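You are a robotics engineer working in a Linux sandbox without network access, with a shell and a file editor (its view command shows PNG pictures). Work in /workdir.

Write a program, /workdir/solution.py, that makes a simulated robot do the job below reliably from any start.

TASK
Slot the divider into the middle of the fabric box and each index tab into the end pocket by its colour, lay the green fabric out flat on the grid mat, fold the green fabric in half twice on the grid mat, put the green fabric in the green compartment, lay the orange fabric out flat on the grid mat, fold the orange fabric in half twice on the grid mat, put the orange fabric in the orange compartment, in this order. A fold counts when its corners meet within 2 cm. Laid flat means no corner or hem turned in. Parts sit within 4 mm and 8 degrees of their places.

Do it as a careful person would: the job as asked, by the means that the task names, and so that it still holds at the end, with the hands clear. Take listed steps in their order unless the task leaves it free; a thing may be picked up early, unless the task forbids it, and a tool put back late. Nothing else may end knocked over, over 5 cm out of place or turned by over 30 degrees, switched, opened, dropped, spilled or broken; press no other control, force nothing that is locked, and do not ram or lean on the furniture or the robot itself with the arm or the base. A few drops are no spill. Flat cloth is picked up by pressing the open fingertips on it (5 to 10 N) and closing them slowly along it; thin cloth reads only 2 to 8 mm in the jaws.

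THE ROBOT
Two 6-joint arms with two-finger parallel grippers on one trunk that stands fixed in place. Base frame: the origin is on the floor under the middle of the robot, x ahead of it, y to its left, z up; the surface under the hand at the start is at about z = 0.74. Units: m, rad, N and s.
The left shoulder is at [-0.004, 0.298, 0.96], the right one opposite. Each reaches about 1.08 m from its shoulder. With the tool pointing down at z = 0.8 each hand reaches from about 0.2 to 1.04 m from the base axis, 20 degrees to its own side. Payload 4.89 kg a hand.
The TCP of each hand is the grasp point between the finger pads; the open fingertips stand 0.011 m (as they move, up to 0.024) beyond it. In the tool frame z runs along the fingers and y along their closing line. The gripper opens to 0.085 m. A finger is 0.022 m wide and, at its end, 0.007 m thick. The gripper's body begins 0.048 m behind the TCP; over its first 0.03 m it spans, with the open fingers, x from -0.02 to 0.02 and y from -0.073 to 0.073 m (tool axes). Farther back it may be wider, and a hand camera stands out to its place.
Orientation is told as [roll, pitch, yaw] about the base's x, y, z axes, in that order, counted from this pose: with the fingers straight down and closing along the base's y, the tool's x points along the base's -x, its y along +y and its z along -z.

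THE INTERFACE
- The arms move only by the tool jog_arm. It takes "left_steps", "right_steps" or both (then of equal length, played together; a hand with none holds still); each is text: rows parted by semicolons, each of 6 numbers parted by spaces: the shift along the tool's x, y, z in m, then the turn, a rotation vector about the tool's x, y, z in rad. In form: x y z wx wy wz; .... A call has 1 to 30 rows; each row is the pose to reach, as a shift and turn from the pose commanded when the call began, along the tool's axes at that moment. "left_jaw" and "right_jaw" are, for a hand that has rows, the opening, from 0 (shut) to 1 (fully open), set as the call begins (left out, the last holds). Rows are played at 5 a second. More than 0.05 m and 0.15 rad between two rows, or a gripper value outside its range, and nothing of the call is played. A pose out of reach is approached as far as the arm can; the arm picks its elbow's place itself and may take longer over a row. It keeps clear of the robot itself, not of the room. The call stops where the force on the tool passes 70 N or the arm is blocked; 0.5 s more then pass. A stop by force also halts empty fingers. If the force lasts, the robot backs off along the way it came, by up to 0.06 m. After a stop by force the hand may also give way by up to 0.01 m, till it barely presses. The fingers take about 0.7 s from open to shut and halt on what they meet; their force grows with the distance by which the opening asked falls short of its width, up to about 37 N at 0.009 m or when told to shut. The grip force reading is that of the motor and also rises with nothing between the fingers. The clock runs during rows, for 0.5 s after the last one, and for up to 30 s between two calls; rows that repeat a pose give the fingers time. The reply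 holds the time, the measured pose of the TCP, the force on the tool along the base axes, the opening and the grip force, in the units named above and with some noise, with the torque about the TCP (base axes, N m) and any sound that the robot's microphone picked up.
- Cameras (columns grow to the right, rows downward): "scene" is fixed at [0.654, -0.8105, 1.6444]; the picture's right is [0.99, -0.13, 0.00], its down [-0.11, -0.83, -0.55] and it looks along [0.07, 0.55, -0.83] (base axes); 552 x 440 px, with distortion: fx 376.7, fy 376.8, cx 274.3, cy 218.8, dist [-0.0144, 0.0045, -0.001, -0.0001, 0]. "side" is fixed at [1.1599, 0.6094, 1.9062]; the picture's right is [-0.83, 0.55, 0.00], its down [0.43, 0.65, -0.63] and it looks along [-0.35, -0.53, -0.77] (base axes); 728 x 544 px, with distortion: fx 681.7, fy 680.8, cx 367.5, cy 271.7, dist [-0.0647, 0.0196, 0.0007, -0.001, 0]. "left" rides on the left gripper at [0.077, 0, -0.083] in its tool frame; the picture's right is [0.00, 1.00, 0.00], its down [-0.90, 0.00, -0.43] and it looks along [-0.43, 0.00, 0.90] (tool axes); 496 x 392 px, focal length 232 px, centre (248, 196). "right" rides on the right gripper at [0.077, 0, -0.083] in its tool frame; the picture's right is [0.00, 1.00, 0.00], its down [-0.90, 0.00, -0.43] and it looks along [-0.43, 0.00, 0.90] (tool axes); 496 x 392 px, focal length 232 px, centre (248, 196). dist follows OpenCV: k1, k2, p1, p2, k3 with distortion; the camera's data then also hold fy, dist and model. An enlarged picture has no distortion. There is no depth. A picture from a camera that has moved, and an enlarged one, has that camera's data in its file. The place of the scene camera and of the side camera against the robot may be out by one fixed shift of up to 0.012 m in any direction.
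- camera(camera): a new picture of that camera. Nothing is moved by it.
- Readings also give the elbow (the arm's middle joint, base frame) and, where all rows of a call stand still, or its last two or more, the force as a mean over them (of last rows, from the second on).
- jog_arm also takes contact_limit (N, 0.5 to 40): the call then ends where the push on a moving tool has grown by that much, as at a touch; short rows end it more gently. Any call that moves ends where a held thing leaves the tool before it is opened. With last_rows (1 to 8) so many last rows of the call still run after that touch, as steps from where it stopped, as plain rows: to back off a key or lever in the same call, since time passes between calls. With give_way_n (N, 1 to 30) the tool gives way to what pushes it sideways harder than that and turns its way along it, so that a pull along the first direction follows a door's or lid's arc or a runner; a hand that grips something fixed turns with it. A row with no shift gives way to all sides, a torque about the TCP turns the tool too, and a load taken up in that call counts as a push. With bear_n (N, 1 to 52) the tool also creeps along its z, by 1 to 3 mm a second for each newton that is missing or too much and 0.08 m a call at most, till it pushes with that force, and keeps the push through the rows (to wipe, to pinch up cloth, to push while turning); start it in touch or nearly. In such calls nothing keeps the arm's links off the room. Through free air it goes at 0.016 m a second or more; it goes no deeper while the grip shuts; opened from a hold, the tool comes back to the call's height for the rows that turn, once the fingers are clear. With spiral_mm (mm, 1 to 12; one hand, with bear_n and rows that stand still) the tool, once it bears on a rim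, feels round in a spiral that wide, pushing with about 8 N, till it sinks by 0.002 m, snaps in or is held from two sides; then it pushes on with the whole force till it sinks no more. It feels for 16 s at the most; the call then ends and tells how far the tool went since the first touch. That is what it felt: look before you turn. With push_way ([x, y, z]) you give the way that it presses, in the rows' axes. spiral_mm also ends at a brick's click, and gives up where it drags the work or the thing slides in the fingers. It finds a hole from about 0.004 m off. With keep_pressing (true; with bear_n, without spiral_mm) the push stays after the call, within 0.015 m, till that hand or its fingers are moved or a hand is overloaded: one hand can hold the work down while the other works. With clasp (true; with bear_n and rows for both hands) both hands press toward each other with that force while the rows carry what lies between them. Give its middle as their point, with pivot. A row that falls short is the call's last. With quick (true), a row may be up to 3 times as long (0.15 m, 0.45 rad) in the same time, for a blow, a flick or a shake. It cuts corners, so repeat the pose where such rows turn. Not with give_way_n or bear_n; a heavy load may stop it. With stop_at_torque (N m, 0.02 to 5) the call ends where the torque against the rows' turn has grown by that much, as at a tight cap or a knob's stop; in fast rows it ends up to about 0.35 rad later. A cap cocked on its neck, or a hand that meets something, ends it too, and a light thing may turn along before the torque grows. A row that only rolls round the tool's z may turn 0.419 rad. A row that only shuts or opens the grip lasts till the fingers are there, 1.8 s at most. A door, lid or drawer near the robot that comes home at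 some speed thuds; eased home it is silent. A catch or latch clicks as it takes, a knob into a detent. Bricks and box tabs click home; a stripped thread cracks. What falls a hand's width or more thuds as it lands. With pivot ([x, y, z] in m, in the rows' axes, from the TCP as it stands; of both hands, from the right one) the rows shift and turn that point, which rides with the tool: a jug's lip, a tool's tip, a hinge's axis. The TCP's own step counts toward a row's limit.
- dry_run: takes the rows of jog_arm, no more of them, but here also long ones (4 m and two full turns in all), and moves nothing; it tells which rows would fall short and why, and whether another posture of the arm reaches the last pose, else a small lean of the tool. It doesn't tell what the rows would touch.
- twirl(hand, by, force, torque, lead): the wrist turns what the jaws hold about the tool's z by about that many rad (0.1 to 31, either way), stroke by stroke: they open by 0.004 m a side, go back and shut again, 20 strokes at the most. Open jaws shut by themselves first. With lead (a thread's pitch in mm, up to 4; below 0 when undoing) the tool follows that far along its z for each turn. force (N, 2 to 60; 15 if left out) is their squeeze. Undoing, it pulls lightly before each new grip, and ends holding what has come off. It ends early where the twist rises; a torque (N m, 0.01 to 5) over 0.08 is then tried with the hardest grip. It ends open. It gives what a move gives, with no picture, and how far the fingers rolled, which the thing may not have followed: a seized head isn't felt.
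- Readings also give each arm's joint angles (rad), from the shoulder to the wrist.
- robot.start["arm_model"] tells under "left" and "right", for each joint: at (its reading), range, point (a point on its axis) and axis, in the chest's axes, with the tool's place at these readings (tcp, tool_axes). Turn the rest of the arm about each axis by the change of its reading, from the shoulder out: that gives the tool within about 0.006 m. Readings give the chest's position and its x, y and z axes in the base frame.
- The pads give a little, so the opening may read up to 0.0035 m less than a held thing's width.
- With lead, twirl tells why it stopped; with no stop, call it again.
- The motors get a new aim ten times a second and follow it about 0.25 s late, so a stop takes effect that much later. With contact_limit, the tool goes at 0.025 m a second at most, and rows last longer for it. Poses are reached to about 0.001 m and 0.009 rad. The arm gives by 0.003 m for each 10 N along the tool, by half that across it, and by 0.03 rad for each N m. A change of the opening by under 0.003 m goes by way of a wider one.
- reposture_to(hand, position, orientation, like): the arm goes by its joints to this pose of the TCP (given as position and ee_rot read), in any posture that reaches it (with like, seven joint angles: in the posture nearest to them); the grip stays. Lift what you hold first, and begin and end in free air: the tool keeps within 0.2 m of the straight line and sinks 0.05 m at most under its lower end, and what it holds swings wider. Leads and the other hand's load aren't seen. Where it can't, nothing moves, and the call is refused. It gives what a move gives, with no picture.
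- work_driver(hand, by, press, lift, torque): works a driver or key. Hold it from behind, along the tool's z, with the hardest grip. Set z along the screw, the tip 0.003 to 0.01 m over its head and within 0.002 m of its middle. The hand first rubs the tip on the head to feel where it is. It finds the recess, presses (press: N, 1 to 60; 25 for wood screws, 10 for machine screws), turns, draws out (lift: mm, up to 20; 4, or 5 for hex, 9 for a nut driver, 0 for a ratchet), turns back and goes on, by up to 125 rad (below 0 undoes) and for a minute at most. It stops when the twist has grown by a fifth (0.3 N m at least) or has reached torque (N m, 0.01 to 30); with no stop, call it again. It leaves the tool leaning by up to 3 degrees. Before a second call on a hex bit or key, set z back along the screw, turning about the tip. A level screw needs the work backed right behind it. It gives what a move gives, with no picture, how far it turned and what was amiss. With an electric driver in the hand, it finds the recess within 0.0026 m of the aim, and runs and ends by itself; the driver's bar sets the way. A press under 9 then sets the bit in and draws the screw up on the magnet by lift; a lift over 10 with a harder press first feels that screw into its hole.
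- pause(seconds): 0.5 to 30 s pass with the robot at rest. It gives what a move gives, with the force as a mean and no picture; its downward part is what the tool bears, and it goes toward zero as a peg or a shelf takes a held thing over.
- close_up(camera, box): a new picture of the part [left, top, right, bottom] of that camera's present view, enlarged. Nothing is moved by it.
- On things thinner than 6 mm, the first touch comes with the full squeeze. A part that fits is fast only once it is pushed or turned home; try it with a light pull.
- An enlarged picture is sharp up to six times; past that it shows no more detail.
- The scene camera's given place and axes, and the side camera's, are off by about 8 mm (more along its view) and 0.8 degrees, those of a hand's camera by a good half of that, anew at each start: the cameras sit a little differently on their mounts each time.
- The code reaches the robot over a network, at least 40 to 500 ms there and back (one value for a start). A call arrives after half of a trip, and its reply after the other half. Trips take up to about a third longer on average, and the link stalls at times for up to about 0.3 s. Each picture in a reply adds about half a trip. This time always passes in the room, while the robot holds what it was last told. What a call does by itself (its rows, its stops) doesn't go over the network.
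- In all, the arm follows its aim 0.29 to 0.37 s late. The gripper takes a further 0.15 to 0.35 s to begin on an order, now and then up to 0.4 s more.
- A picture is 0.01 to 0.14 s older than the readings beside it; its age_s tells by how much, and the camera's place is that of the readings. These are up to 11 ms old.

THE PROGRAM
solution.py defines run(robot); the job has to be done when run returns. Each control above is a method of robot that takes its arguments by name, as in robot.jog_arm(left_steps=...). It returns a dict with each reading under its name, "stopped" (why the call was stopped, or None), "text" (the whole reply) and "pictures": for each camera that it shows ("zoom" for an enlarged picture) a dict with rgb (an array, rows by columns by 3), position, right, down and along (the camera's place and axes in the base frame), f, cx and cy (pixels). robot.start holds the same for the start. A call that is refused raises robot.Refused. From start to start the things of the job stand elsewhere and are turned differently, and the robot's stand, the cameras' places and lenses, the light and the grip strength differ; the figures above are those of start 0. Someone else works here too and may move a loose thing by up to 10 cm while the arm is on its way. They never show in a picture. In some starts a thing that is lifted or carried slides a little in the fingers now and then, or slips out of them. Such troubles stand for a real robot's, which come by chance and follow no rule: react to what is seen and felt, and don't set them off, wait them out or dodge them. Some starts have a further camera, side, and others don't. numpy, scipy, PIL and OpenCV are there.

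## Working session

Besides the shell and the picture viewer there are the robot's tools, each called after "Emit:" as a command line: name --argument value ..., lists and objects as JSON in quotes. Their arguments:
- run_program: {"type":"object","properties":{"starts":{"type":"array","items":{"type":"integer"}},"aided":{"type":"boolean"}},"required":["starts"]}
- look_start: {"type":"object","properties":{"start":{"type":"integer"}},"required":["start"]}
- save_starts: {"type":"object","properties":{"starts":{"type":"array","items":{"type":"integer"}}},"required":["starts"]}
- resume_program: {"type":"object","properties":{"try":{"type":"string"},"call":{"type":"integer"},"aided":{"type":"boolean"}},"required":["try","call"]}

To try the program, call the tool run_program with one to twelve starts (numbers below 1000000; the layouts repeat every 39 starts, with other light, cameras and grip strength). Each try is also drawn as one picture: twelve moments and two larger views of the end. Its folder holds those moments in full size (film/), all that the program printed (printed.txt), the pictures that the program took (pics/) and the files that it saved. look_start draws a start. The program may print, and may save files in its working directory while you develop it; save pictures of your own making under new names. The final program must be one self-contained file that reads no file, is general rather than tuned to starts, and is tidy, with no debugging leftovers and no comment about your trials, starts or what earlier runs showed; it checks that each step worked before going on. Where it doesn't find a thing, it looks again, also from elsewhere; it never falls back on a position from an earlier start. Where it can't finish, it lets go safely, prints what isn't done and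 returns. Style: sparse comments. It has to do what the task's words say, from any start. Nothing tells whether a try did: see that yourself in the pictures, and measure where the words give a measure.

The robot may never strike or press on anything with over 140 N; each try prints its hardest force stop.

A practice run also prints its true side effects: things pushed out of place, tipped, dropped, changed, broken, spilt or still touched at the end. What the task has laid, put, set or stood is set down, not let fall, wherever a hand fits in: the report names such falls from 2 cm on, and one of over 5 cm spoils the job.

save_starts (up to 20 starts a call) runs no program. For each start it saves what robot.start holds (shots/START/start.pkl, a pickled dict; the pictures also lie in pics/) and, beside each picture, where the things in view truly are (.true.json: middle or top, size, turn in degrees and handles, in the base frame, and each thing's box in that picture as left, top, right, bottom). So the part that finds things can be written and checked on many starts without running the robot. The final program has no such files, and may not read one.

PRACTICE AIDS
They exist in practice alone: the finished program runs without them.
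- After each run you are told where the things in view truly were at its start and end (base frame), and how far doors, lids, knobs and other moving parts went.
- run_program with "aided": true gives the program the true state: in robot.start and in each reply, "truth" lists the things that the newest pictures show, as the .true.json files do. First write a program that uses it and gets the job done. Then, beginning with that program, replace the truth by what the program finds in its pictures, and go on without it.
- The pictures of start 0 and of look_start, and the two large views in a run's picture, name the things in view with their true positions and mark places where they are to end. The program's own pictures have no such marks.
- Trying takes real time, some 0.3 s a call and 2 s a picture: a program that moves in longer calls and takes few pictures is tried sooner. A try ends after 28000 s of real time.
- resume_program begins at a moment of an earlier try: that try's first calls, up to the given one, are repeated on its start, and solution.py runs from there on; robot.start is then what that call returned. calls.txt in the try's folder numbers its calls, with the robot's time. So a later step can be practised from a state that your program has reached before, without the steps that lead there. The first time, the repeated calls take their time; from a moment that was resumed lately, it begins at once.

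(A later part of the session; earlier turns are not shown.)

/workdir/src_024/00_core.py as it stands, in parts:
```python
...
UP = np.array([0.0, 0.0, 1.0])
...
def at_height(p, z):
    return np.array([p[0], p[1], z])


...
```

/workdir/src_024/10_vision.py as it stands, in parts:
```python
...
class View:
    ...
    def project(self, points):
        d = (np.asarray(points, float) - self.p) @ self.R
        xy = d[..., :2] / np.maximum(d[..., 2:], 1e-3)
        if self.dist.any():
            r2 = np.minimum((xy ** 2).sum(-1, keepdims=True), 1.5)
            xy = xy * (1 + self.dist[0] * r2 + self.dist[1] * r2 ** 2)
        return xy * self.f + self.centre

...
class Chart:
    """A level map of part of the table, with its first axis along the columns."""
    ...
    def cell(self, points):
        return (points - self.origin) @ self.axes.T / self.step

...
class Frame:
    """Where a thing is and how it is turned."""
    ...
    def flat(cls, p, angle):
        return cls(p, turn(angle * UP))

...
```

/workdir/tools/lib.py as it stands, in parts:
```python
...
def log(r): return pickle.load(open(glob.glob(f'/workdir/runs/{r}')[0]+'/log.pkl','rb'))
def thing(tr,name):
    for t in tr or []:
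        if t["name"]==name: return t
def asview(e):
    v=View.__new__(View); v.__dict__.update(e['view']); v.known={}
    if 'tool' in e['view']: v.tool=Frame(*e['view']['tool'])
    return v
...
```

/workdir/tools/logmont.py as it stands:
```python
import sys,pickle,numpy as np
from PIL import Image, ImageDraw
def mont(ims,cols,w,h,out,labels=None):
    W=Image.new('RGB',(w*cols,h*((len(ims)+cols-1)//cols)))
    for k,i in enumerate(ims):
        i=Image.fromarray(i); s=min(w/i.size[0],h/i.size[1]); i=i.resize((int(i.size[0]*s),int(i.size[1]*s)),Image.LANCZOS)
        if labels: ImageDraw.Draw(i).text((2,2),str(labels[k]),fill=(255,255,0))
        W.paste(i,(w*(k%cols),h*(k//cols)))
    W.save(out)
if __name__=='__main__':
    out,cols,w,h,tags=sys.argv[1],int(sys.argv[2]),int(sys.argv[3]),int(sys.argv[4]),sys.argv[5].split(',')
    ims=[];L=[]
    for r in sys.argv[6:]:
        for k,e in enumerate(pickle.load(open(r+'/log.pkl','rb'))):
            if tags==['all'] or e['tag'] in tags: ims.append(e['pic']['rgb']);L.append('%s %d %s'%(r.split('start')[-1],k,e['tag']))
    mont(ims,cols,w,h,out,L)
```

```bash
cd /workdir; for s in 112 113 114 115 ; do echo == $s; grep -v -E "inspect|register|gauge|lower|gripped|last look|box |closed|taut|table|mat " runs/025_start$s/notes.txt | cut -c1-130 | sed 's/^\[[0-9]* /[/'; done
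```

```text
== 112
[152 #24] RIGID DONE
[170 #29] cloth 0.0159
[170 #29] pair 0.87/0.88 n2  -1.0 t0.4 [-0.11 -0.2 ]d0.40 [-0.06 -0.34]e0.18
[223 #32] cloth 0.0384
[223 #32] pair 2.17/2.17 n1 hem 1.0 t0.0 [-0.04  0.11]C1.00 [0.12 0.01]C0.48
[282 #36] cloth 0.0505 [68.  6. 14.  9. 16. 16.] 
[282 #36] pair 2.95/2.95 n1 hem -1.0 t0.0 [-0.06  0.06]C0.98 [ 0.02 -0.12]C1.01
[332 #39] cloth 0.0562 [14.  0.  5.  5.  5.  9.] FLAT
[365 #42] FOLD1 green [113. 105.] [ 6.  7. 15. 12.] True
[398 #45] FOLD2 green [171. 110. 104. 143. 118.] [-3. 48. 62. 26.] False
[398 #45] pair 0.88/1.29 n27  1.0 t0.4 [-0.12  0.03]e0.21 [0.   0.02]e0.46
[456 #48] cloth 0.0200
[456 #48] pair 1.71/1.81 n3 hem -1.0 t0.4 [-0.07  0.05]C0.40 [-0.   -0.04]C0.97
[503 #51] cloth 0.0217
[503 #51] pair 1.85/1.85 n1 hem -1.0 t0.4 [-0.11  0.05]C0.65 [-0.08 -0.06]C0.86
[550 #54] cloth 0.0288
[550 #54] pair 1.70/1.70 n1 hem -1.0 t0.4 [-0.07 -0.06]C0.80 [ 0.07 -0.06]e0.51
[601 #57] cloth 0.0485 [49. -8. 11. 11. 17. 22.] 
[601 #57] scrape [ 0.14 -0.02] 27 11 -2.63 0.161
[637 #60] cloth 0.0523 [49.  3.  9.  5. 11. 14.] 
[637 #60] flaw [ 0.07 -0.01] 10 0
[665 #63] cloth 0.0532 [43.  7. 10.  6. 11. 13.] 
[665 #63] scrape [0.09 0.09] 21 0 -3.22 0.190
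[702 #66] cloth 0.0567 [11. -5.  7. 10. 11.  9.] 
[702 #66] scrape [0.13 0.1 ] 19 10 2.49 0.074
[731 #69] cloth 0.0567 [14. -3.  7.  4.  8.  8.] FLAT
[762 #72] FOLD1 green [120. 119.] [ 5.  5.  5. 14.] True
[797 #75] FOLD2 green [212. 112. 116. 179. 127.] [-5. 68. 16. 31.] False
[797 #75] hang [-0.01 -0.01] 0.85 True
[838 #79] cloth 0.0390
[838 #79] pair 1.88/1.88 n1 hem 1.0 t0.0 [0.01 0.02]C0.62 [-0.06 -0.13]C0.73
[888 #82] cloth 0.0569 [12. -2.  9. 10. 10. 10.] 
[888 #82] scrape [-0.19  0.08] 21 10 0.51 0.081
[913 #85] cloth 0.0570 [10. -2. 10. 14.  7.  8.] 
[913 #85] flaw [-0.08 -0.06] 27 38
[934 #85] flaw [ 0.08 -0.1 ] 8 0
[959 #88] cloth 0.0580 [11. -1.  4.  5.  4.  7.] FLAT
[988 #91] FOLD1 green [120. 118.] [ 2.  3.  6. 13.] True
[1022 #94] FOLD2 green [169. 119. 109. 116. 117.] [ 1.  7.  9. 22.] True
[1027 #95] OFF right 0.0080 0.005 None
[1047 #96] STOWED green [174. 117. 124. 123. 115.] (array([-0., -5.,  6.]), array([-3., -3.,  9.]), 0.773) [126. 135.] 0.84 Tr
[1061 #101] cloth 0.0178
[1061 #101] TIME UP
== 113
[163 #24] RIGID DONE
[182 #29] cloth 0.0159
[182 #29] pair 1.19/1.19 n1  -1.0 t0.4 [-0.12 -0.2 ]e0.53 [-0.04 -0.32]C0.37
[231 #32] cloth 0.0436
[231 #32] pair 1.69/2.33 n5  1.0 t0.0 [0.08 0.02]d0.46 [ 0.05 -0.13]C1.00
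[281 #35] cloth 0.0492 [65.  4. 15. 10. 14. 15.] 
[281 #35] scrape [-0.15  0.16] 19 10 0.69 0.163
[310 #38] cloth 0.0538 [29.  8. 22. 17. 16. 19.] 
[310 #38] scrape [-0.12  0.1 ] 39 17 0.76 0.121
[337 #41] cloth 0.0571 [12. -3.  5.  4.  6.  7.] FLAT
[372 #44] FOLD1 green [118. 119.] [ 6.  4.  5. 11.] True
[400 #44] TROUBLE the pinch missed the green fabric
[410 #47] FOLD1 green [120. 120.] [ 6.  0.  6. 10.] True
[435 #47] TROUBLE the pinch missed the green fabric
[445 #50] FOLD1 green [120. 120.] [ 5.  0.  4. 10.] True
[469 #50] TROUBLE the pinch missed the green fabric
[479 #53] FOLD1 green [120. 121.] [10.  1.  4. 10.] True
[506 #53] TROUBLE the pinch missed the green fabric
[515 #56] FOLD1 green [121. 120.] [7. 1. 4. 9.] True
[552 #59] FOLD2 green [186. 120. 155. 107. 117.] [-4. 23. 15. 23.] False
[552 #59] pair 0.87/0.92 n4  1.0 t0.4 [-0.02  0.05]C0.30 [-0.05 -0.06]e0.37
[603 #62] cloth 0.0340
[603 #62] pair 1.92/1.98 n3  -1.0 t0.2 [-0.11  0.02]C0.96 [0.08 0.02]C0.73
[659 #65] cloth 0.0403
[659 #65] pair 2.88/2.88 n1 hem 1.0 t0.0 [-0.06  0.13]C0.98 [ 0.04 -0.04]C0.97
[714 #68] cloth 0.0562 [33.  3. 21. 12.  8. 18.] 
[714 #68] scrape [0.07 0.15] 21 12 2.04 0.120
[747 #71] cloth 0.0589 [ 6. -1.  4.  5.  5.  5.] FLAT
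[781 #74] FOLD1 green [116. 112.] [ 7.  5.  4. 18.] True
[803 #74] TROUBLE the pinch missed the green fabric
[813 #77] FOLD1 green [122. 110.] [ 5.  1.  4. 12.] True
[853 #80] FOLD2 green [175. 116. 122. 130. 119.] [-2. 24. 22. 30.] False
[853 #80] pair 1.07/1.15 n6  1.0 t0.4 [-0.02  0.05]C0.56 [-0.05 -0.06]e0.33
[904 #83] cloth 0.0185
[904 #83] hang [-0. -0.] 0.56 True
[949 #86] cloth 0.0234
[949 #86] pair 1.53/1.60 n2  1.0 t0.2 [-0.09  0.05]e0.49 [-0.02 -0.05]C0.79
[999 #89] cloth 0.0256
[999 #89] TIME UP
== 114
[112 #17] TROUBLE the green index tab is not where it was expected
[161 #22] OFF right 0.0007 0.000 stopped in row 2 (right hand): the held thing left the tool; the commanded pose is now the mea
[161 #22] TROUBLE the green index tab is not in the fingers
[260 #36] RIGID DONE
[278 #41] cloth 0.0160
[278 #41] pair 1.25/1.25 n1  -1.0 t0.4 [-0.12 -0.2 ]e0.51 [-0.04 -0.32]C0.45
[337 #44] cloth 0.0452 [89.  8. 21. 16. 14. 30.] 
[337 #44] pair 2.52/2.52 n1 hem 1.0 t0.2 [-0.05  0.07]C0.83 [0.1 0. ]C0.97
[403 #48] cloth 0.0559 [28.  4.  9.  5. 10. 12.] 
[403 #48] flaw [ 0.14 -0.05] 18 0
[424 #48] flaw [0.1  0.04] 8 26
[434 #52] cloth 0.0570 [13.  4.  7.  4.  6.  8.] FLAT
[434 #52] shift [0.039 0.006] 0.30
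[451 #55] cloth 0.0573 [13.  3.  8.  4.  7.  7.] FLAT
[487 #58] FOLD1 green [116. 118.] [ 7.  5.  3. 11.] True
[525 #61] FOLD2 green [167. 105. 113. 125. 120.] [-1.  7. 10. 30.] True
[551 #63] STOWED green [172. 113. 138. 122. 115.] (array([-0.,  1.,  5.]), array([-7.,  2.,  5.]), 0.772) [134. 139.] 0.85 Fal
[586 #66] cloth 0.0213
[586 #66] pair 1.58/1.76 n5  -1.0 t0.4 [-0.09  0.04]e0.48 [ 0.02 -0.04]C0.91
[642 #69] cloth 0.0177
[642 #69] pair 1.50/1.63 n2  -1.0 t0.4 [-0.04  0.05]e0.25 [-0.03 -0.09]C0.97
[695 #72] cloth 0.0198
[695 #72] hang [-0.02 -0.1 ] 0.93 True
[740 #75] cloth 0.0299
[740 #75] pair 1.57/1.57 n1 hem -1.0 t0.4 [-0.07 -0.07]d0.62 [-0.04 -0.17]d0.36
[789 #78] cloth 0.0462 [38.  1. 38. 33. 15. 30.] 
[789 #78] scrape [-0.13  0.14] 69 33 0.75 0.140
[818 #81] cloth 0.0510 [47.  6. 21. 10.  9. 12.] 
[818 #81] scrape [ 0.08 -0.05] 19 18 -2.95 0.194
[857 #84] cloth 0.0566 [11. -4.  7. 11.  8. 12.] 
[857 #84] scrape [-0.13 -0.12] 16 11 -0.78 0.081
[882 #87] cloth 0.0565 [11. -5.  7. 11.  8. 12.] 
[882 #87] flaw [-0.11 -0.1 ] 17 0
[902 #87] flaw [ 0.06 -0.1 ] 9 0
[924 #87] flaw [ 0.09 -0.03] 9 0
[959 #90] cloth 0.0576 [ 9. -2.  5.  4.  6.  8.] FLAT
[992 #93] FOLD1 green [110. 118.] [ 4.  2.  7. 16.] True
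[1030 #96] FOLD2 green [178. 122. 120. 145. 112.] [-0. 23. 15. 31.] False
[1030 #96] pair 1.05/1.08 n2  -1.0 t0.4 [-0.02  0.04]C0.57 [-0.11 -0.04]e0.31
[1083 #99] cloth 0.0294
[1083 #99] TIME UP
== 115
[96 #15] OFF right 0.0014 0.002 stopped in row 2 (right hand): the held thing left the tool; the commanded pose is now the meas
[96 #15] TROUBLE the green index tab is not in the fingers
[186 #29] RIGID DONE
[200 #34] cloth 0.0159
[200 #34] pair 1.00/1.00 n1  -1.0 t0.2 [-0.12 -0.2 ]e0.48 [-0.07 -0.34]e0.22
[246 #37] cloth 0.0337
[246 #37] pair 2.16/2.16 n1 hem 1.0 t0.2 [-0.03  0.09]d0.63 [ 0.12 -0.  ]C0.97
[303 #40] cloth 0.0574 [16. -1. 11.  5.  7.  6.] 
[303 #40] flaw [0.06 0.12] 5 0
[330 #43] cloth 0.0579 [10. -3. 11.  5.  7.  6.] FLAT
[364 #46] FOLD1 green [118. 133.] [ 6. 12. 14. 12.] True
[397 #49] FOLD2 green [187. 109. 127. 143. 130.] [-10.  26.  15.  30.] False
[397 #49] pair 1.04/1.18 n16  -1.0 t0.4 [-0.11  0.05]e0.13 [-0.02 -0.02]C0.77
[451 #52] cloth 0.0277
[451 #52] pair 2.05/2.15 n3  -1.0 t0.2 [0.05 0.07]C0.78 [-0.09 -0.07]C0.93
[496 #55] cloth 0.0268
[496 #55] pair 2.09/2.09 n1 hem 1.0 t0.4 [ 0.02 -0.01]C1.01 [-0.08 -0.09]C0.74
[520 #55] TROUBLE the pinch missed the green fabric
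[527 #58] cloth 0.0257
[527 #58] hang [ 0.04 -0.01] 0.99 True
[571 #61] cloth 0.0164
[571 #61] pair 0.79/1.07 n7  1.0 t0.4 [-0.11 -0.06]e0.42 [ 0.01 -0.05]d0.15
[622 #64] cloth 0.0178
[622 #64] pair 1.31/1.66 n5  -1.0 t0.4 [0.07 0.07]C0.91 [ 0.07 -0.04]d0.29
[666 #67] cloth 0.0309
[666 #67] pair 2.24/2.24 n1 hem 1.0 t0.2 [-0.06  0.05]C0.88 [0.1 0. ]C0.88
[722 #70] cloth 0.0368
[722 #70] pair 2.63/2.63 n1 hem -1.0 t0.0 [-0.07  0.11]C0.99 [-0.03 -0.07]C0.97
[772 #73] cloth 0.0565 [21. -0.  4.  3.  7.  8.] 
[772 #73] flaw [-0.11 -0.04] 6 0
[800 #76] cloth 0.0575 [10. -1. 11.  4. 11.  9.] 
[800 #76] scrape [-0.13 -0.11] 15 10 -0.11 0.127
[825 #79] cloth 0.0587 [9. 0. 4. 2. 6. 7.] FLAT
[858 #82] FOLD1 green [118. 119.] [ 1.  5.  4. 10.] True
[897 #86] FOLD2 green [251.  60. 113. 208. 206.] [ 1. 91.  9. 23.] False
[897 #86] pair 1.64/1.64 n1 hem 1.0 t0.2 [-0.01 -0.01]C0.65 [-0.18 -0.08]C0.48
[953 #89] cloth 0.0297
[953 #89] TIME UP
```

```bash
cd /workdir && tail -22 runs/025_start120/notes.txt | cut -c1-160; grep -h -E "FAILED|TROUBLE" runs/025_start{116,119,121}/notes.txt | cut -c1-140; grep -h -E "FOLD|STOW" runs/025_start*/notes.txt | cut -c1-170
```

```text
    step(*arguments)
    ~~~~^^^^^^^^^^^^
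  File "solution.py", line 1953, in spread
    return remedy(cloth)
  File "solution.py", line 1817, in scrape
    self.slide(middle - back * flaw.outward, [(self.mat.place([u, v, 0]), angle) for u, v, angle in stops])
    ~~~~~~~~~~^^^^^^^^^^^^^^^^^^^^^^^^^^^^^^^^^^^^^^^^^^^^^^^^^^^^^^^^^^^^^^^^^^^^^^^^^^^^^^^^^^^^^^^^^^^^^
  File "solution.py", line 1796, in slide
    self.body.play({'right': [(p + at_height(row, 0.0), turn(row[2] * UP) @ R) for row in rows]}, bear_n=7)
    ~~~~~~~~~~~~~~^^^^^^^^^^^^^^^^^^^^^^^^^^^^^^^^^^^^^^^^^^^^^^^^^^^^^^^^^^^^^^^^^^^^^^^^^^^^^^^^^^^^^^^^^
  File "solution.py", line 2099, in play
    r=_play(self,paths,jaws,**o)
  File "solution.py", line 198, in play
    self.now = self.robot.jog_arm(**options)
               ~~~~~~~~~~~~~~~~~~^^^^^^^^^^^
           ~~~~~~~~~~~~^^
Refused: row 1 steps farther than a row can; nothing moved

[24 58 #10] TROUBLE the divider is no longer where it was
[34 85 #15] TROUBLE the divider is no longer where it was
[44 111 #20] TROUBLE the divider is no longer where it was
[54 136 #25] TROUBLE the divider is no longer where it was
[64 162 #30] TROUBLE the divider is no longer where it was
[74 188 #35] TROUBLE the divider is no longer where it was
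[84 213 #40] TROUBLE the divider is no longer where it was
[84 213 #40] FAILED brown the divider is no longer where it was
[148 342 #55] TROUBLE the pinch missed the green fabric
[190 443 #62] TROUBLE the pinch missed the green fabric
[425 999 #102] TROUBLE the pinch missed the green fabric
[24 59 #10] TROUBLE the divider is no longer where it was
[34 87 #15] TROUBLE the divider is no longer where it was
[44 115 #20] TROUBLE the divider is no longer where it was
[54 143 #25] TROUBLE the divider is no longer where it was
[64 173 #30] TROUBLE the divider is no longer where it was
[74 201 #35] TROUBLE the divider is no longer where it was
[84 231 #40] TROUBLE the divider is no longer where it was
[84 231 #40] FAILED brown the divider is no longer where it was
[292 736 #84] TROUBLE the pinch missed the orange fabric
[52 91 #16] TROUBLE the divider is not where it was expected
[54 97 #16] FAILED brown stopped in row 8 (right hand): the held thing left the tool; the commanded pose is now the measured one
[103 173 #28] TROUBLE the seat of the orange index tab is out of reach
[116 199 #32] TROUBLE a place is out of reach
[124 215 #36] TROUBLE a place is out of reach
[132 230 #40] TROUBLE a place is out of reach
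[140 245 #44] TROUBLE a place is out of reach
[148 260 #48] TROUBLE a place is out of reach
[156 275 #52] TROUBLE a place is out of reach
[156 275 #52] FAILED orange a place is out of reach
[271 528 #72] TROUBLE the green fabric is out of reach
[320 614 #81] TROUBLE the green fabric is out of reach
[326 620 #84] TROUBLE the green fabric is out of reach
[332 627 #87] TROUBLE the green fabric is out of reach
[338 633 #90] TROUBLE the green fabric is out of reach
[344 640 #93] TROUBLE the green fabric is out of reach
[350 648 #96] TROUBLE the green fabric is out of reach
[356 654 #99] TROUBLE the green fabric is out of reach
[362 660 #102] TROUBLE the green fabric is out of reach
[368 667 #105] TROUBLE the green fabric is out of reach
[374 673 #108] TROUBLE the green fabric is out of reach
[380 679 #111] TROUBLE the green fabric is out of reach
[386 685 #114] TROUBLE the green fabric is out of reach
[392 692 #117] TROUBLE the green fabric is out of reach
[398 700 #120] TROUBLE the green fabric is out of reach
[404 705 #123] TROUBLE the green fabric is out of reach
[410 712 #126] TROUBLE the green fabric is out of reach
[416 718 #129] TROUBLE the green fabric is out of reach
[422 726 #132] TROUBLE the green fabric is out of reach
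[428 732 #135] TROUBLE the green fabric is out of reach
[434 739 #138] TROUBLE the green fabric is out of reach
[440 745 #141] TROUBLE the green fabric is out of reach
[446 752 #144] TROUBLE the green fabric is out of reach
[452 759 #147] TROUBLE the green fabric is out of reach
[458 765 #150] TROUBLE the green fabric is out of reach
[464 772 #153] TROUBLE the green fabric is out of reach
[470 778 #156] TROUBLE the green fabric is out of reach
[476 785 #159] TROUBLE the green fabric is out of reach
[482 791 #162] TROUBLE the green fabric is out of reach
[488 798 #165] TROUBLE the green fabric is out of reach
[494 804 #168] TROUBLE the green fabric is out of reach
[500 811 #171] TROUBLE the green fabric is out of reach
[506 818 #174] TROUBLE the green fabric is out of reach
[512 824 #177] TROUBLE the green fabric is out of reach
[518 832 #180] TROUBLE the green fabric is out of reach
[524 838 #183] TROUBLE the green fabric is out of reach
[530 845 #186] TROUBLE the green fabric is out of reach
[536 851 #189] TROUBLE the green fabric is out of reach
[542 858 #192] TROUBLE the green fabric is out of reach
[548 866 #195] TROUBLE the green fabric is out of reach
[554 872 #198] TROUBLE the green fabric is out of reach
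[560 879 #201] TROUBLE the green fabric is out of reach
[566 887 #204] TROUBLE the green fabric is out of reach
[572 894 #207] TROUBLE the green fabric is out of reach
[578 900 #210] TROUBLE the green fabric is out of reach
[584 906 #213] TROUBLE the green fabric is out of reach
[590 913 #216] TROUBLE the green fabric is out of reach
[596 920 #219] TROUBLE the green fabric is out of reach
[602 927 #222] TROUBLE the green fabric is out of reach
[608 934 #225] TROUBLE the green fabric is out of reach
[614 942 #228] TROUBLE the green fabric is out of reach
[620 950 #231] TROUBLE the green fabric is out of reach
[626 957 #234] TROUBLE the green fabric is out of reach
[632 964 #237] TROUBLE the green fabric is out of reach
[638 970 #240] TROUBLE the green fabric is out of reach
[644 976 #243] TROUBLE the green fabric is out of reach
[650 984 #246] TROUBLE the green fabric is out of reach
[656 990 #249] TROUBLE the green fabric is out of reach
[662 996 #252] TROUBLE the green fabric is out of reach
[668 1003 #255] TROUBLE the green fabric is out of reach
[674 1011 #258] TROUBLE the green fabric is out of reach
[680 1017 #261] TROUBLE the green fabric is out of reach
[686 1023 #264] TROUBLE the green fabric is out of reach
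[692 1029 #267] TROUBLE the green fabric is out of reach
[698 1035 #270] TROUBLE the green fabric is out of reach
[704 1042 #273] TROUBLE the green fabric is out of reach
[710 1049 #276] TROUBLE the green fabric is out of reach
[716 1057 #279] TROUBLE the green fabric is out of reach
[722 1063 #282] TROUBLE the green fabric is out of reach
[728 1069 #285] TROUBLE the green fabric is out of reach
[734 1076 #288] TROUBLE the green fabric is out of reach
[740 1083 #291] TROUBLE the green fabric is out of reach
[746 1089 #294] TROUBLE the green fabric is out of reach
[188 365 #42] FOLD1 green [113. 105.] [ 6.  7. 15. 12.] True
[204 398 #45] FOLD2 green [171. 110. 104. 143. 118.] [-3. 48. 62. 26.] False
[367 762 #72] FOLD1 green [120. 119.] [ 5.  5.  5. 14.] True
[383 797 #75] FOLD2 green [212. 112. 116. 179. 127.] [-5. 68. 16. 31.] False
[483 988 #91] FOLD1 green [120. 118.] [ 2.  3.  6. 13.] True
[499 1022 #94] FOLD2 green [169. 119. 109. 116. 117.] [ 1.  7.  9. 22.] True
[511 1047 #96] STOWED green [174. 117. 124. 123. 115.] (array([-0., -5.,  6.]), array([-3., -3.,  9.]), 0.773) [126. 135.] 0.84 True
[185 372 #44] FOLD1 green [118. 119.] [ 6.  4.  5. 11.] True
[200 410 #47] FOLD1 green [120. 120.] [ 6.  0.  6. 10.] True
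[216 445 #50] FOLD1 green [120. 120.] [ 5.  0.  4. 10.] True
[231 479 #53] FOLD1 green [120. 121.] [10.  1.  4. 10.] True
[246 515 #56] FOLD1 green [121. 120.] [7. 1. 4. 9.] True
[262 552 #59] FOLD2 green [186. 120. 155. 107. 117.] [-4. 23. 15. 23.] False
[360 781 #74] FOLD1 green [116. 112.] [ 7.  5.  4. 18.] True
[375 813 #77] FOLD1 green [122. 110.] [ 5.  1.  4. 12.] True
[391 853 #80] FOLD2 green [175. 116. 122. 130. 119.] [-2. 24. 22. 30.] False
[240 487 #58] FOLD1 green [116. 118.] [ 7.  5.  3. 11.] True
[256 525 #61] FOLD2 green [167. 105. 113. 125. 120.] [-1.  7. 10. 30.] True
[268 551 #63] STOWED green [172. 113. 138. 122. 115.] (array([-0.,  1.,  5.]), array([-7.,  2.,  5.]), 0.772) [134. 139.] 0.85 False
[466 992 #93] FOLD1 green [110. 118.] [ 4.  2.  7. 16.] True
[482 1030 #96] FOLD2 green [178. 122. 120. 145. 112.] [-0. 23. 15. 31.] False
[195 364 #46] FOLD1 green [118. 133.] [ 6. 12. 14. 12.] True
[211 397 #49] FOLD2 green [187. 109. 127. 143. 130.] [-10.  26.  15.  30.] False
[431 858 #82] FOLD1 green [118. 119.] [ 1.  5.  4. 10.] True
[449 897 #86] FOLD2 green [251.  60. 113. 208. 206.] [ 1. 91.  9. 23.] False
[277 632 #81] FOLD1 green [112. 120.] [ 3.  4. 10. 14.] True
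[293 676 #84] FOLD2 green [167. 121. 107. 128. 115.] [-1. 26. 23. 30.] False
[447 1047 #108] FOLD1 green [121. 111.] [ 6.  3.  3. 13.] True
[463 1085 #111] FOLD2 green [170. 118. 119. 122. 124.] [ 4.  4.  3. 18.] True
[475 1112 #113] STOWED green [171. 121. 118. 121. 118.] (array([-0.,  7.,  6.]), array([ 0.,  8., 10.]), 0.764) [123. 133.] 0.90 True
[177 320 #42] FOLD1 green [117. 122.] [ 4.  4.  7. 11.] True
[192 353 #45] FOLD1 green [121. 123.] [ 3. -1.  6.  9.] True
[208 389 #48] FOLD2 green [171. 123. 121. 119. 120.] [-2.  4.  3. 14.] True
[220 412 #50] STOWED green [167. 116. 127. 114. 111.] (array([ 3., -5.,  7.]), array([ 1., -5., 11.]), 0.774) [119. 130.] 0.92 True
[336 628 #73] FOLD1 orange [122. 114.] [ 5.  4.  5. 16.] True
[352 662 #76] FOLD2 orange [228.  99. 119. 189. 161.] [ 3. 83. 12. 30.] False
[485 935 #97] FOLD1 orange [118. 103.] [ 7.  2. 12. 21.] True
[501 973 #100] FOLD2 orange [195. 113. 117. 160. 128.] [ 1. 58. 11. 25.] False
[177 340 #41] FOLD1 green [112. 121.] [ 5.  2.  7. 15.] True
[192 374 #44] FOLD1 green [113. 116.] [ 4.  1.  5. 13.] True
[208 409 #47] FOLD2 green [214. 159. 124. 150. 127.] [ 6. 61. 21. 30.] False
[295 610 #59] FOLD1 green [116. 117.] [ 4.  3.  6. 14.] True
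[311 645 #62] FOLD2 green [174. 138. 100. 118. 116.] [ 7. 23. 24. 30.] False
[452 939 #83] FOLD1 green [112. 120.] [ 4.  2.  5. 14.] True
[468 974 #86] FOLD2 green [172. 116. 115. 124. 118.] [-2. 14. 10. 23.] True
[480 999 #88] STOWED green [173. 122. 115. 122. 119.] (array([-3., -1.,  6.]), array([ 4.,  4., 10.]), 0.768) [133. 133.] 0.88 True
[245 621 #74] FOLD1 green [117. 109.] [ 5.  1.  4. 19.] True
[261 668 #77] FOLD2 green [173. 123. 116. 118. 122.] [ 1. 10. 10. 20.] True
[273 696 #79] STOWED green [171. 110. 109. 138. 116.] (array([ 1., -1.,  6.]), array([-1.,  4.,  7.]), 0.768) [125. 133.] 0.87 True
[320 614 #81] FOLD1 green [127. 112.] [ 6.  5.  6. 15.] True
[326 620 #84] FOLD1 green [127. 112.] [ 5.  5.  6. 15.] True
[332 627 #87] FOLD1 green [127. 112.] [ 6.  5.  6. 15.] True
[338 633 #90] FOLD1 green [127. 112.] [ 6.  6.  6. 15.] True
[344 640 #93] FOLD1 green [127. 112.] [ 6.  5.  6. 15.] True
[350 648 #96] FOLD1 green [127. 112.] [ 6.  5.  6. 15.] True
[356 654 #99] FOLD1 green [127. 112.] [ 6.  5.  6. 15.] True
[362 660 #102] FOLD1 green [127. 112.] [ 6.  5.  6. 15.] True
[368 667 #105] FOLD1 green [127. 112.] [ 5.  5.  6. 15.] True
[374 673 #108] FOLD1 green [127. 112.] [ 5.  5.  6. 15.] True
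[380 679 #111] FOLD1 green [127. 112.] [ 5.  6.  6. 15.] True
[386 685 #114] FOLD1 green [127. 112.] [ 6.  5.  6. 15.] True
[392 692 #117] FOLD1 green [127. 112.] [ 6.  5.  6. 15.] True
[398 700 #120] FOLD1 green [127. 112.] [ 6.  5.  6. 15.] True
[404 705 #123] FOLD1 green [127. 112.] [ 6.  5.  6. 15.] True
[410 712 #126] FOLD1 green [127. 112.] [ 6.  5.  6. 15.] True
[416 718 #129] FOLD1 green [127. 112.] [ 5.  5.  6. 15.] True
[422 726 #132] FOLD1 green [127. 112.] [ 6.  5.  6. 15.] True
[428 732 #135] FOLD1 green [127. 112.] [ 5.  5.  6. 15.] True
[434 739 #138] FOLD1 green [127. 112.] [ 6.  5.  6. 15.] True
[440 745 #141] FOLD1 green [127. 112.] [ 6.  5.  6. 15.] True
[446 752 #144] FOLD1 green [127. 112.] [ 5.  5.  6. 15.] True
[452 759 #147] FOLD1 green [127. 112.] [ 5.  5.  6. 15.] True
[458 765 #150] FOLD1 green [127. 112.] [ 6.  5.  6. 15.] True
[464 772 #153] FOLD1 green [127. 112.] [ 5.  5.  6. 15.] True
[470 778 #156] FOLD1 green [127. 112.] [ 5.  5.  6. 15.] True
[476 785 #159] FOLD1 green [127. 112.] [ 6.  5.  6. 15.] True
[482 791 #162] FOLD1 green [127. 112.] [ 6.  5.  6. 16.] True
[488 798 #165] FOLD1 green [127. 112.] [ 6.  5.  6. 15.] True
[494 804 #168] FOLD1 green [127. 112.] [ 6.  5.  6. 15.] True
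[500 811 #171] FOLD1 green [127. 112.] [ 5.  5.  6. 15.] True
[506 818 #174] FOLD1 green [127. 112.] [ 5.  5.  6. 15.] True
[512 824 #177] FOLD1 green [127. 112.] [ 5.  5.  6. 15.] True
[518 832 #180] FOLD1 green [127. 112.] [ 6.  5.  6. 15.] True
[524 838 #183] FOLD1 green [127. 112.] [ 6.  5.  6. 15.] True
[530 845 #186] FOLD1 green [127. 112.] [ 6.  5.  6. 15.] True
[536 851 #189] FOLD1 green [127. 112.] [ 5.  5.  6. 15.] True
[542 858 #192] FOLD1 green [127. 112.] [ 6.  5.  6. 15.] True
[548 866 #195] FOLD1 green [127. 112.] [ 6.  5.  6. 15.] True
[554 872 #198] FOLD1 green [127. 112.] [ 6.  5.  6. 15.] True
[560 879 #201] FOLD1 green [127. 112.] [ 5.  5.  6. 15.] True
[566 887 #204] FOLD1 green [127. 112.] [ 5.  5.  6. 15.] True
[572 894 #207] FOLD1 green [127. 112.] [ 5.  5.  6. 15.] True
[578 900 #210] FOLD1 green [127. 112.] [ 5.  5.  6. 15.] True
[584 906 #213] FOLD1 green [127. 112.] [ 6.  5.  6. 15.] True
[590 913 #216] FOLD1 green [127. 112.] [ 6.  5.  6. 15.] True
[596 920 #219] FOLD1 green [127. 112.] [ 6.  6.  6. 16.] True
[602 927 #222] FOLD1 green [127. 112.] [ 5.  5.  6. 15.] True
[608 934 #225] FOLD1 green [127. 112.] [ 6.  5.  6. 15.] True
[614 942 #228] FOLD1 green [127. 112.] [ 6.  5.  6. 15.] True
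[620 950 #231] FOLD1 green [127. 112.] [ 5.  5.  6. 15.] True
[626 957 #234] FOLD1 green [127. 112.] [ 6.  5.  6. 15.] True
[632 964 #237] FOLD1 green [127. 112.] [ 5.  5.  6. 15.] True
[638 970 #240] FOLD1 green [127. 112.] [ 6.  5.  6. 15.] True
[644 976 #243] FOLD1 green [127. 112.] [ 6.  5.  6. 15.] True
[650 984 #246] FOLD1 green [127. 112.] [ 6.  5.  6. 15.] True
[656 990 #249] FOLD1 green [127. 112.] [ 6.  5.  6. 15.] True
[662 996 #252] FOLD1 green [127. 112.] [ 6.  5.  6. 15.] True
[668 1003 #255] FOLD1 green [127. 112.] [ 6.  5.  6. 15.] True
[674 1011 #258] FOLD1 green [127. 112.] [ 6.  5.  6. 15.] True
[680 1017 #261] FOLD1 green [127. 112.] [ 5.  5.  6. 15.] True
[686 1023 #264] FOLD1 green [127. 112.] [ 5.  5.  6. 15.] True
[692 1029 #267] FOLD1 green [127. 112.] [ 5.  5.  6. 15.] True
[698 1035 #270] FOLD1 green [127. 112.] [ 5.  5.  6. 15.] True
[704 1042 #273] FOLD1 green [127. 112.] [ 6.  5.  6. 15.] True
[710 1049 #276] FOLD1 green [127. 112.] [ 6.  5.  6. 15.] True
[716 1057 #279] FOLD1 green [127. 112.] [ 5.  5.  6. 16.] True
[722 1063 #282] FOLD1 green [127. 112.] [ 5.  5.  6. 15.] True
[728 1069 #285] FOLD1 green [127. 112.] [ 5.  5.  6. 15.] True
[734 1076 #288] FOLD1 green [127. 112.] [ 5.  5.  6. 15.] True
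[740 1083 #291] FOLD1 green [127. 112.] [ 5.  5.  6. 15.] True
[746 1089 #294] FOLD1 green [127. 112.] [ 6.  5.  6. 15.] True
[248 471 #50] FOLD1 green [118. 111.] [ 7.  5.  6. 14.] True
[264 507 #53] FOLD2 green [175. 115. 116. 129. 120.] [-2. 13. 13. 30.] True
[276 533 #55] STOWED green [170. 108. 138. 118. 105.] (array([-0.,  1.,  8.]), array([-9.,  2.,  6.]), 0.768) [135. 152.] 0.78 False
[411 825 #73] FOLD1 green [117. 114.] [ 6.  2.  5. 18.] True
[427 860 #76] FOLD2 green [193. 143. 121. 115. 120.] [-4. 40. 27. 25.] False
[199 410 #45] FOLD1 green [116. 114.] [ 4.  4.  4. 14.] True
[215 449 #48] FOLD2 green [179. 105. 120. 141. 121.] [-1. 21. 14. 21.] False
[290 622 #60] FOLD1 green [117. 113.] [11.  4.  5. 13.] True
[305 663 #63] FOLD1 green [120. 113.] [22.  3.  4. 12.] False
[367 801 #72] FOLD1 green [129. 115.] [ 7. 14. 10. 13.] True
[382 835 #75] FOLD1 green [131. 112.] [ 8. 19.  9. 14.] False
```

```bash
cd /workdir/tools && python3 - <<'E'
from lib import *
MT=Frame.flat([.725,-.226,.74],np.radians(-9)); ims=[];L=[]
def pic(e,centre,half):
    v=asview(e); ch=Chart(at_height(centre,.745),(half,half),.0006,np.radians(-9))
    im=cv2.remap(v.rgb,v.project(ch.points).astype(np.float32),None,cv2.INTER_LINEAR)
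    im=np.clip(im*(170/max(np.percentile(im,85),60)),0,255).astype(np.uint8)
    for p,d in e.get('grips',[]):
        w=np.cross(UP,d)*.011
        for sg in(1,-1): cv2.line(im,*(tuple(int(x) for x in ch.cell(p+sg*d*.02+t*w)) for t in(1,-1)),(255,0,255),3)
    return im[::-1]
for s in range(112,124):
    lg=log(f'025_start{s}'); sv=[(k,e) for k,e in enumerate(lg) if 'folds' in e]
    for (k,e),(k2,e2) in zip(sv,sv[1:]):
        if e['folds']==1 and e2['folds']==2:
            for kk,ee,h in((k,e,.135),(k2,e2,.115)):
                t=thing(ee['truth'],ee['colour']+' fabric'); ims.append(pic(ee,np.array(t['centre']),h)); L.append('%s/%d'%(s,kk))
mont(ims[:40],8,240,240,'/workdir/view/a.png',L[:40]); print(len(ims))
E
cd ..; grep -h -B1 -E "FOLD2" runs/025_start*/notes.txt | grep closed | awk '{printf "%s/%s  ", $5,$6}'
```

```text
28
2.3/1.3  1.5/1.2  2.4/1.5  3.8/1.5  4.1/4.8  2.2/1.4  2.8/2.0  2.0/1.8  1.5/2.1  5.0/4.4  2.5/2.3  2.8/1.7  1.3/1.8  2.2/1.6  1.8/1.6  1.5/2.0  2.3/1.0  1.4/2.7  2.4/1.6  1.6/1.3  2.8/1.8  
```

View /workdir/view/a.png

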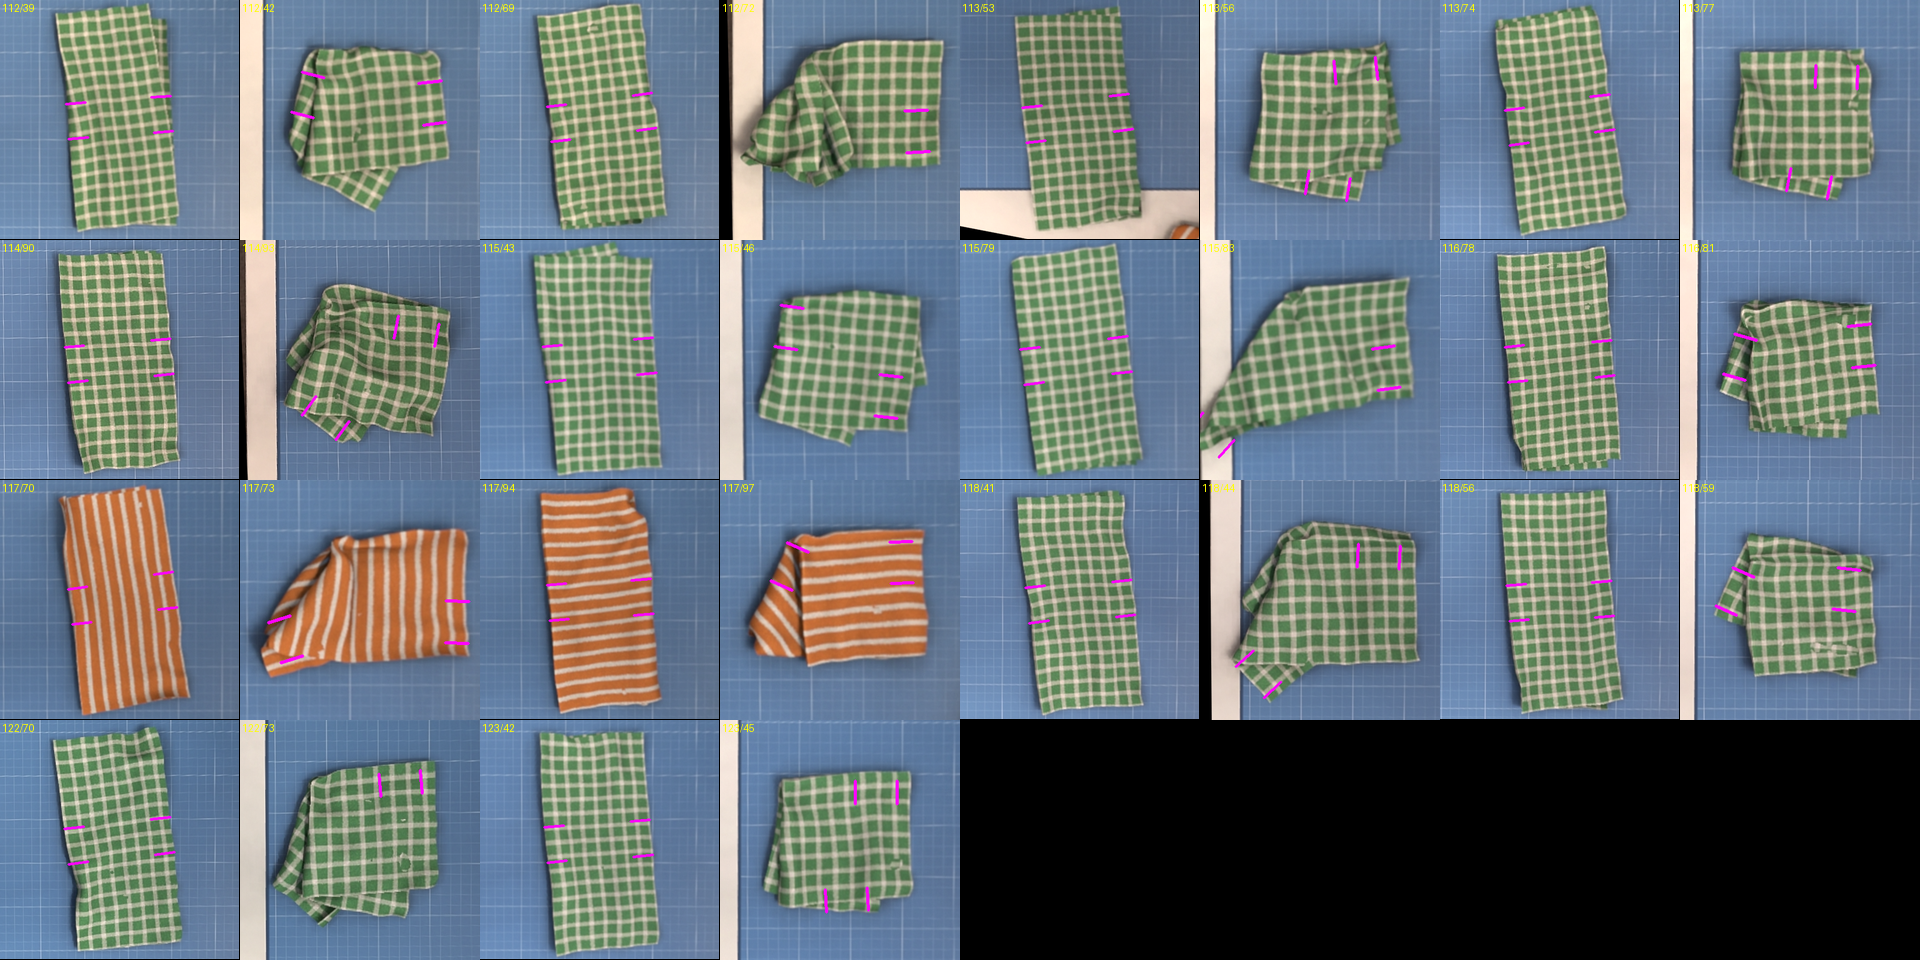

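```bash
cd /workdir && python3 - <<'E'
import glob,re
for run in ('024','025'):
    rows=[];f1=[]
    for f in sorted(glob.glob(f'runs/{run}_start*/notes.txt')):
        c=None
        for l in open(f):
            if 'closed' in l: c=l.split('closed')[1].split()
            if 'FOLD2' in l:
                m=re.findall(r'\[([^\]]*)\]',l); v=[float(x) for x in m[-1].split()]; rows.append((v[1],v[2],v[3],c,f.split('start')[1][:3]))
            if 'FOLD1' in l and c and len(c)==2: f1+=map(float,c); c=None
    print(run,'fold1 widths',sorted(f1))
    for r in sorted(rows): print('  long %3.0f stray %2.0f peak %2.0f'%r[:3],r[3],r[4])
E
```

```text
024 fold1 widths [1.3, 1.3, 1.4, 1.5, 1.5, 1.5, 1.5, 1.5, 1.6, 1.6, 1.6, 1.6, 1.6, 1.6, 1.7, 1.7, 1.7, 1.7, 1.7, 1.7, 1.7, 1.7, 1.7, 1.7, 1.8, 1.9, 1.9, 2.0, 2.0, 2.0, 2.0, 2.0, 2.1, 2.3, 3.1, 3.2, 3.3, 4.5, 4.9, 5.9]
  long   2 stray  7 peak 30 ['2.0'] 104
  long   3 stray  5 peak 18 ['2.5'] 110
  long   3 stray  6 peak 18 ['4.1'] 103
  long   4 stray  6 peak 31 ['1.5'] 102
  long   5 stray  3 peak 20 ['2.6'] 111
  long   5 stray  5 peak 19 ['1.8'] 109
  long   6 stray  3 peak 22 ['2.4'] 102
  long   7 stray  9 peak 30 ['1.8'] 110
  long  10 stray  9 peak 17 ['2.4'] 105
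  long  13 stray 15 peak 31 ['1.8'] 102
  long  14 stray  7 peak 24 ['2.2'] 106
  long  14 stray 10 peak 30 ['2.1'] 101
  long  14 stray 15 peak 30 ['1.9'] 107
  long  22 stray 22 peak 30 ['2.8'] 111
  long  37 stray 37 peak 31 ['1.7'] 108
  long  56 stray 21 peak 30 ['1.8'] 104
  long  60 stray 20 peak 31 ['1.7'] 108
  long  64 stray 40 peak 30 ['1.7'] 107
  long  73 stray 40 peak 30 ['1.5'] 103
  long  84 stray 26 peak 31 ['2.0'] 106
025 fold1 widths [0.0, 0.0, 0.0, 0.1, 0.1, 0.1, 0.1, 0.2, 0.3, 1.2, 1.3, 1.4, 1.4, 1.4, 1.4, 1.5, 1.5, 1.5, 1.5, 1.5, 1.5, 1.5, 1.6, 1.6, 1.6, 1.6, 1.6, 1.6, 1.6, 1.6, 1.6, 1.6, 1.6, 1.7, 1.7, 1.7, 1.7, 1.7, 1.7, 1.8, 1.8, 1.8, 1.8, 1.8, 1.8, 1.8, 1.9, 1.9, 2.0, 2.1, 2.1, 2.1, 2.2, 2.2, 2.2, 2.4, 2.5, 2.5, 2.7, 2.8, 2.9, 3.2, 3.9, 4.1, 4.3, 5.5]
  long   4 stray  3 peak 14 ['2.8', '1.7'] 117
  long   4 stray  3 peak 18 ['2.5', '2.3'] 116
  long   7 stray  9 peak 22 ['2.4', '1.5'] 112
  long   7 stray 10 peak 30 ['2.2', '1.4'] 114
  long  10 stray 10 peak 20 ['1.4', '2.7'] 119
  long  13 stray 13 peak 30 ['2.4', '1.6'] 122
  long  14 stray 10 peak 23 ['2.3', '1.0'] 118
  long  21 stray 14 peak 21 ['2.8', '1.8'] 123
  long  23 stray 15 peak 23 ['3.8', '1.5'] 113
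  long  23 stray 15 peak 31 ['2.8', '2.0'] 114
  long  23 stray 24 peak 30 ['1.5', '2.0'] 118
  long  24 stray 22 peak 30 ['4.1', '4.8'] 113
  long  26 stray 15 peak 30 ['2.0', '1.8'] 115
  long  26 stray 23 peak 30 ['5.0', '4.4'] 116
  long  40 stray 27 peak 25 ['1.6', '1.3'] 122
  long  48 stray 62 peak 26 ['2.3', '1.3'] 112
  long  58 stray 11 peak 25 ['2.2', '1.6'] 117
  long  61 stray 21 peak 30 ['1.8', '1.6'] 118
  long  68 stray 16 peak 31 ['1.5', '1.2'] 112
  long  83 stray 12 peak 30 ['1.3', '1.8'] 117
  long  91 stray  9 peak 23 ['1.5', '2.1'] 115
```

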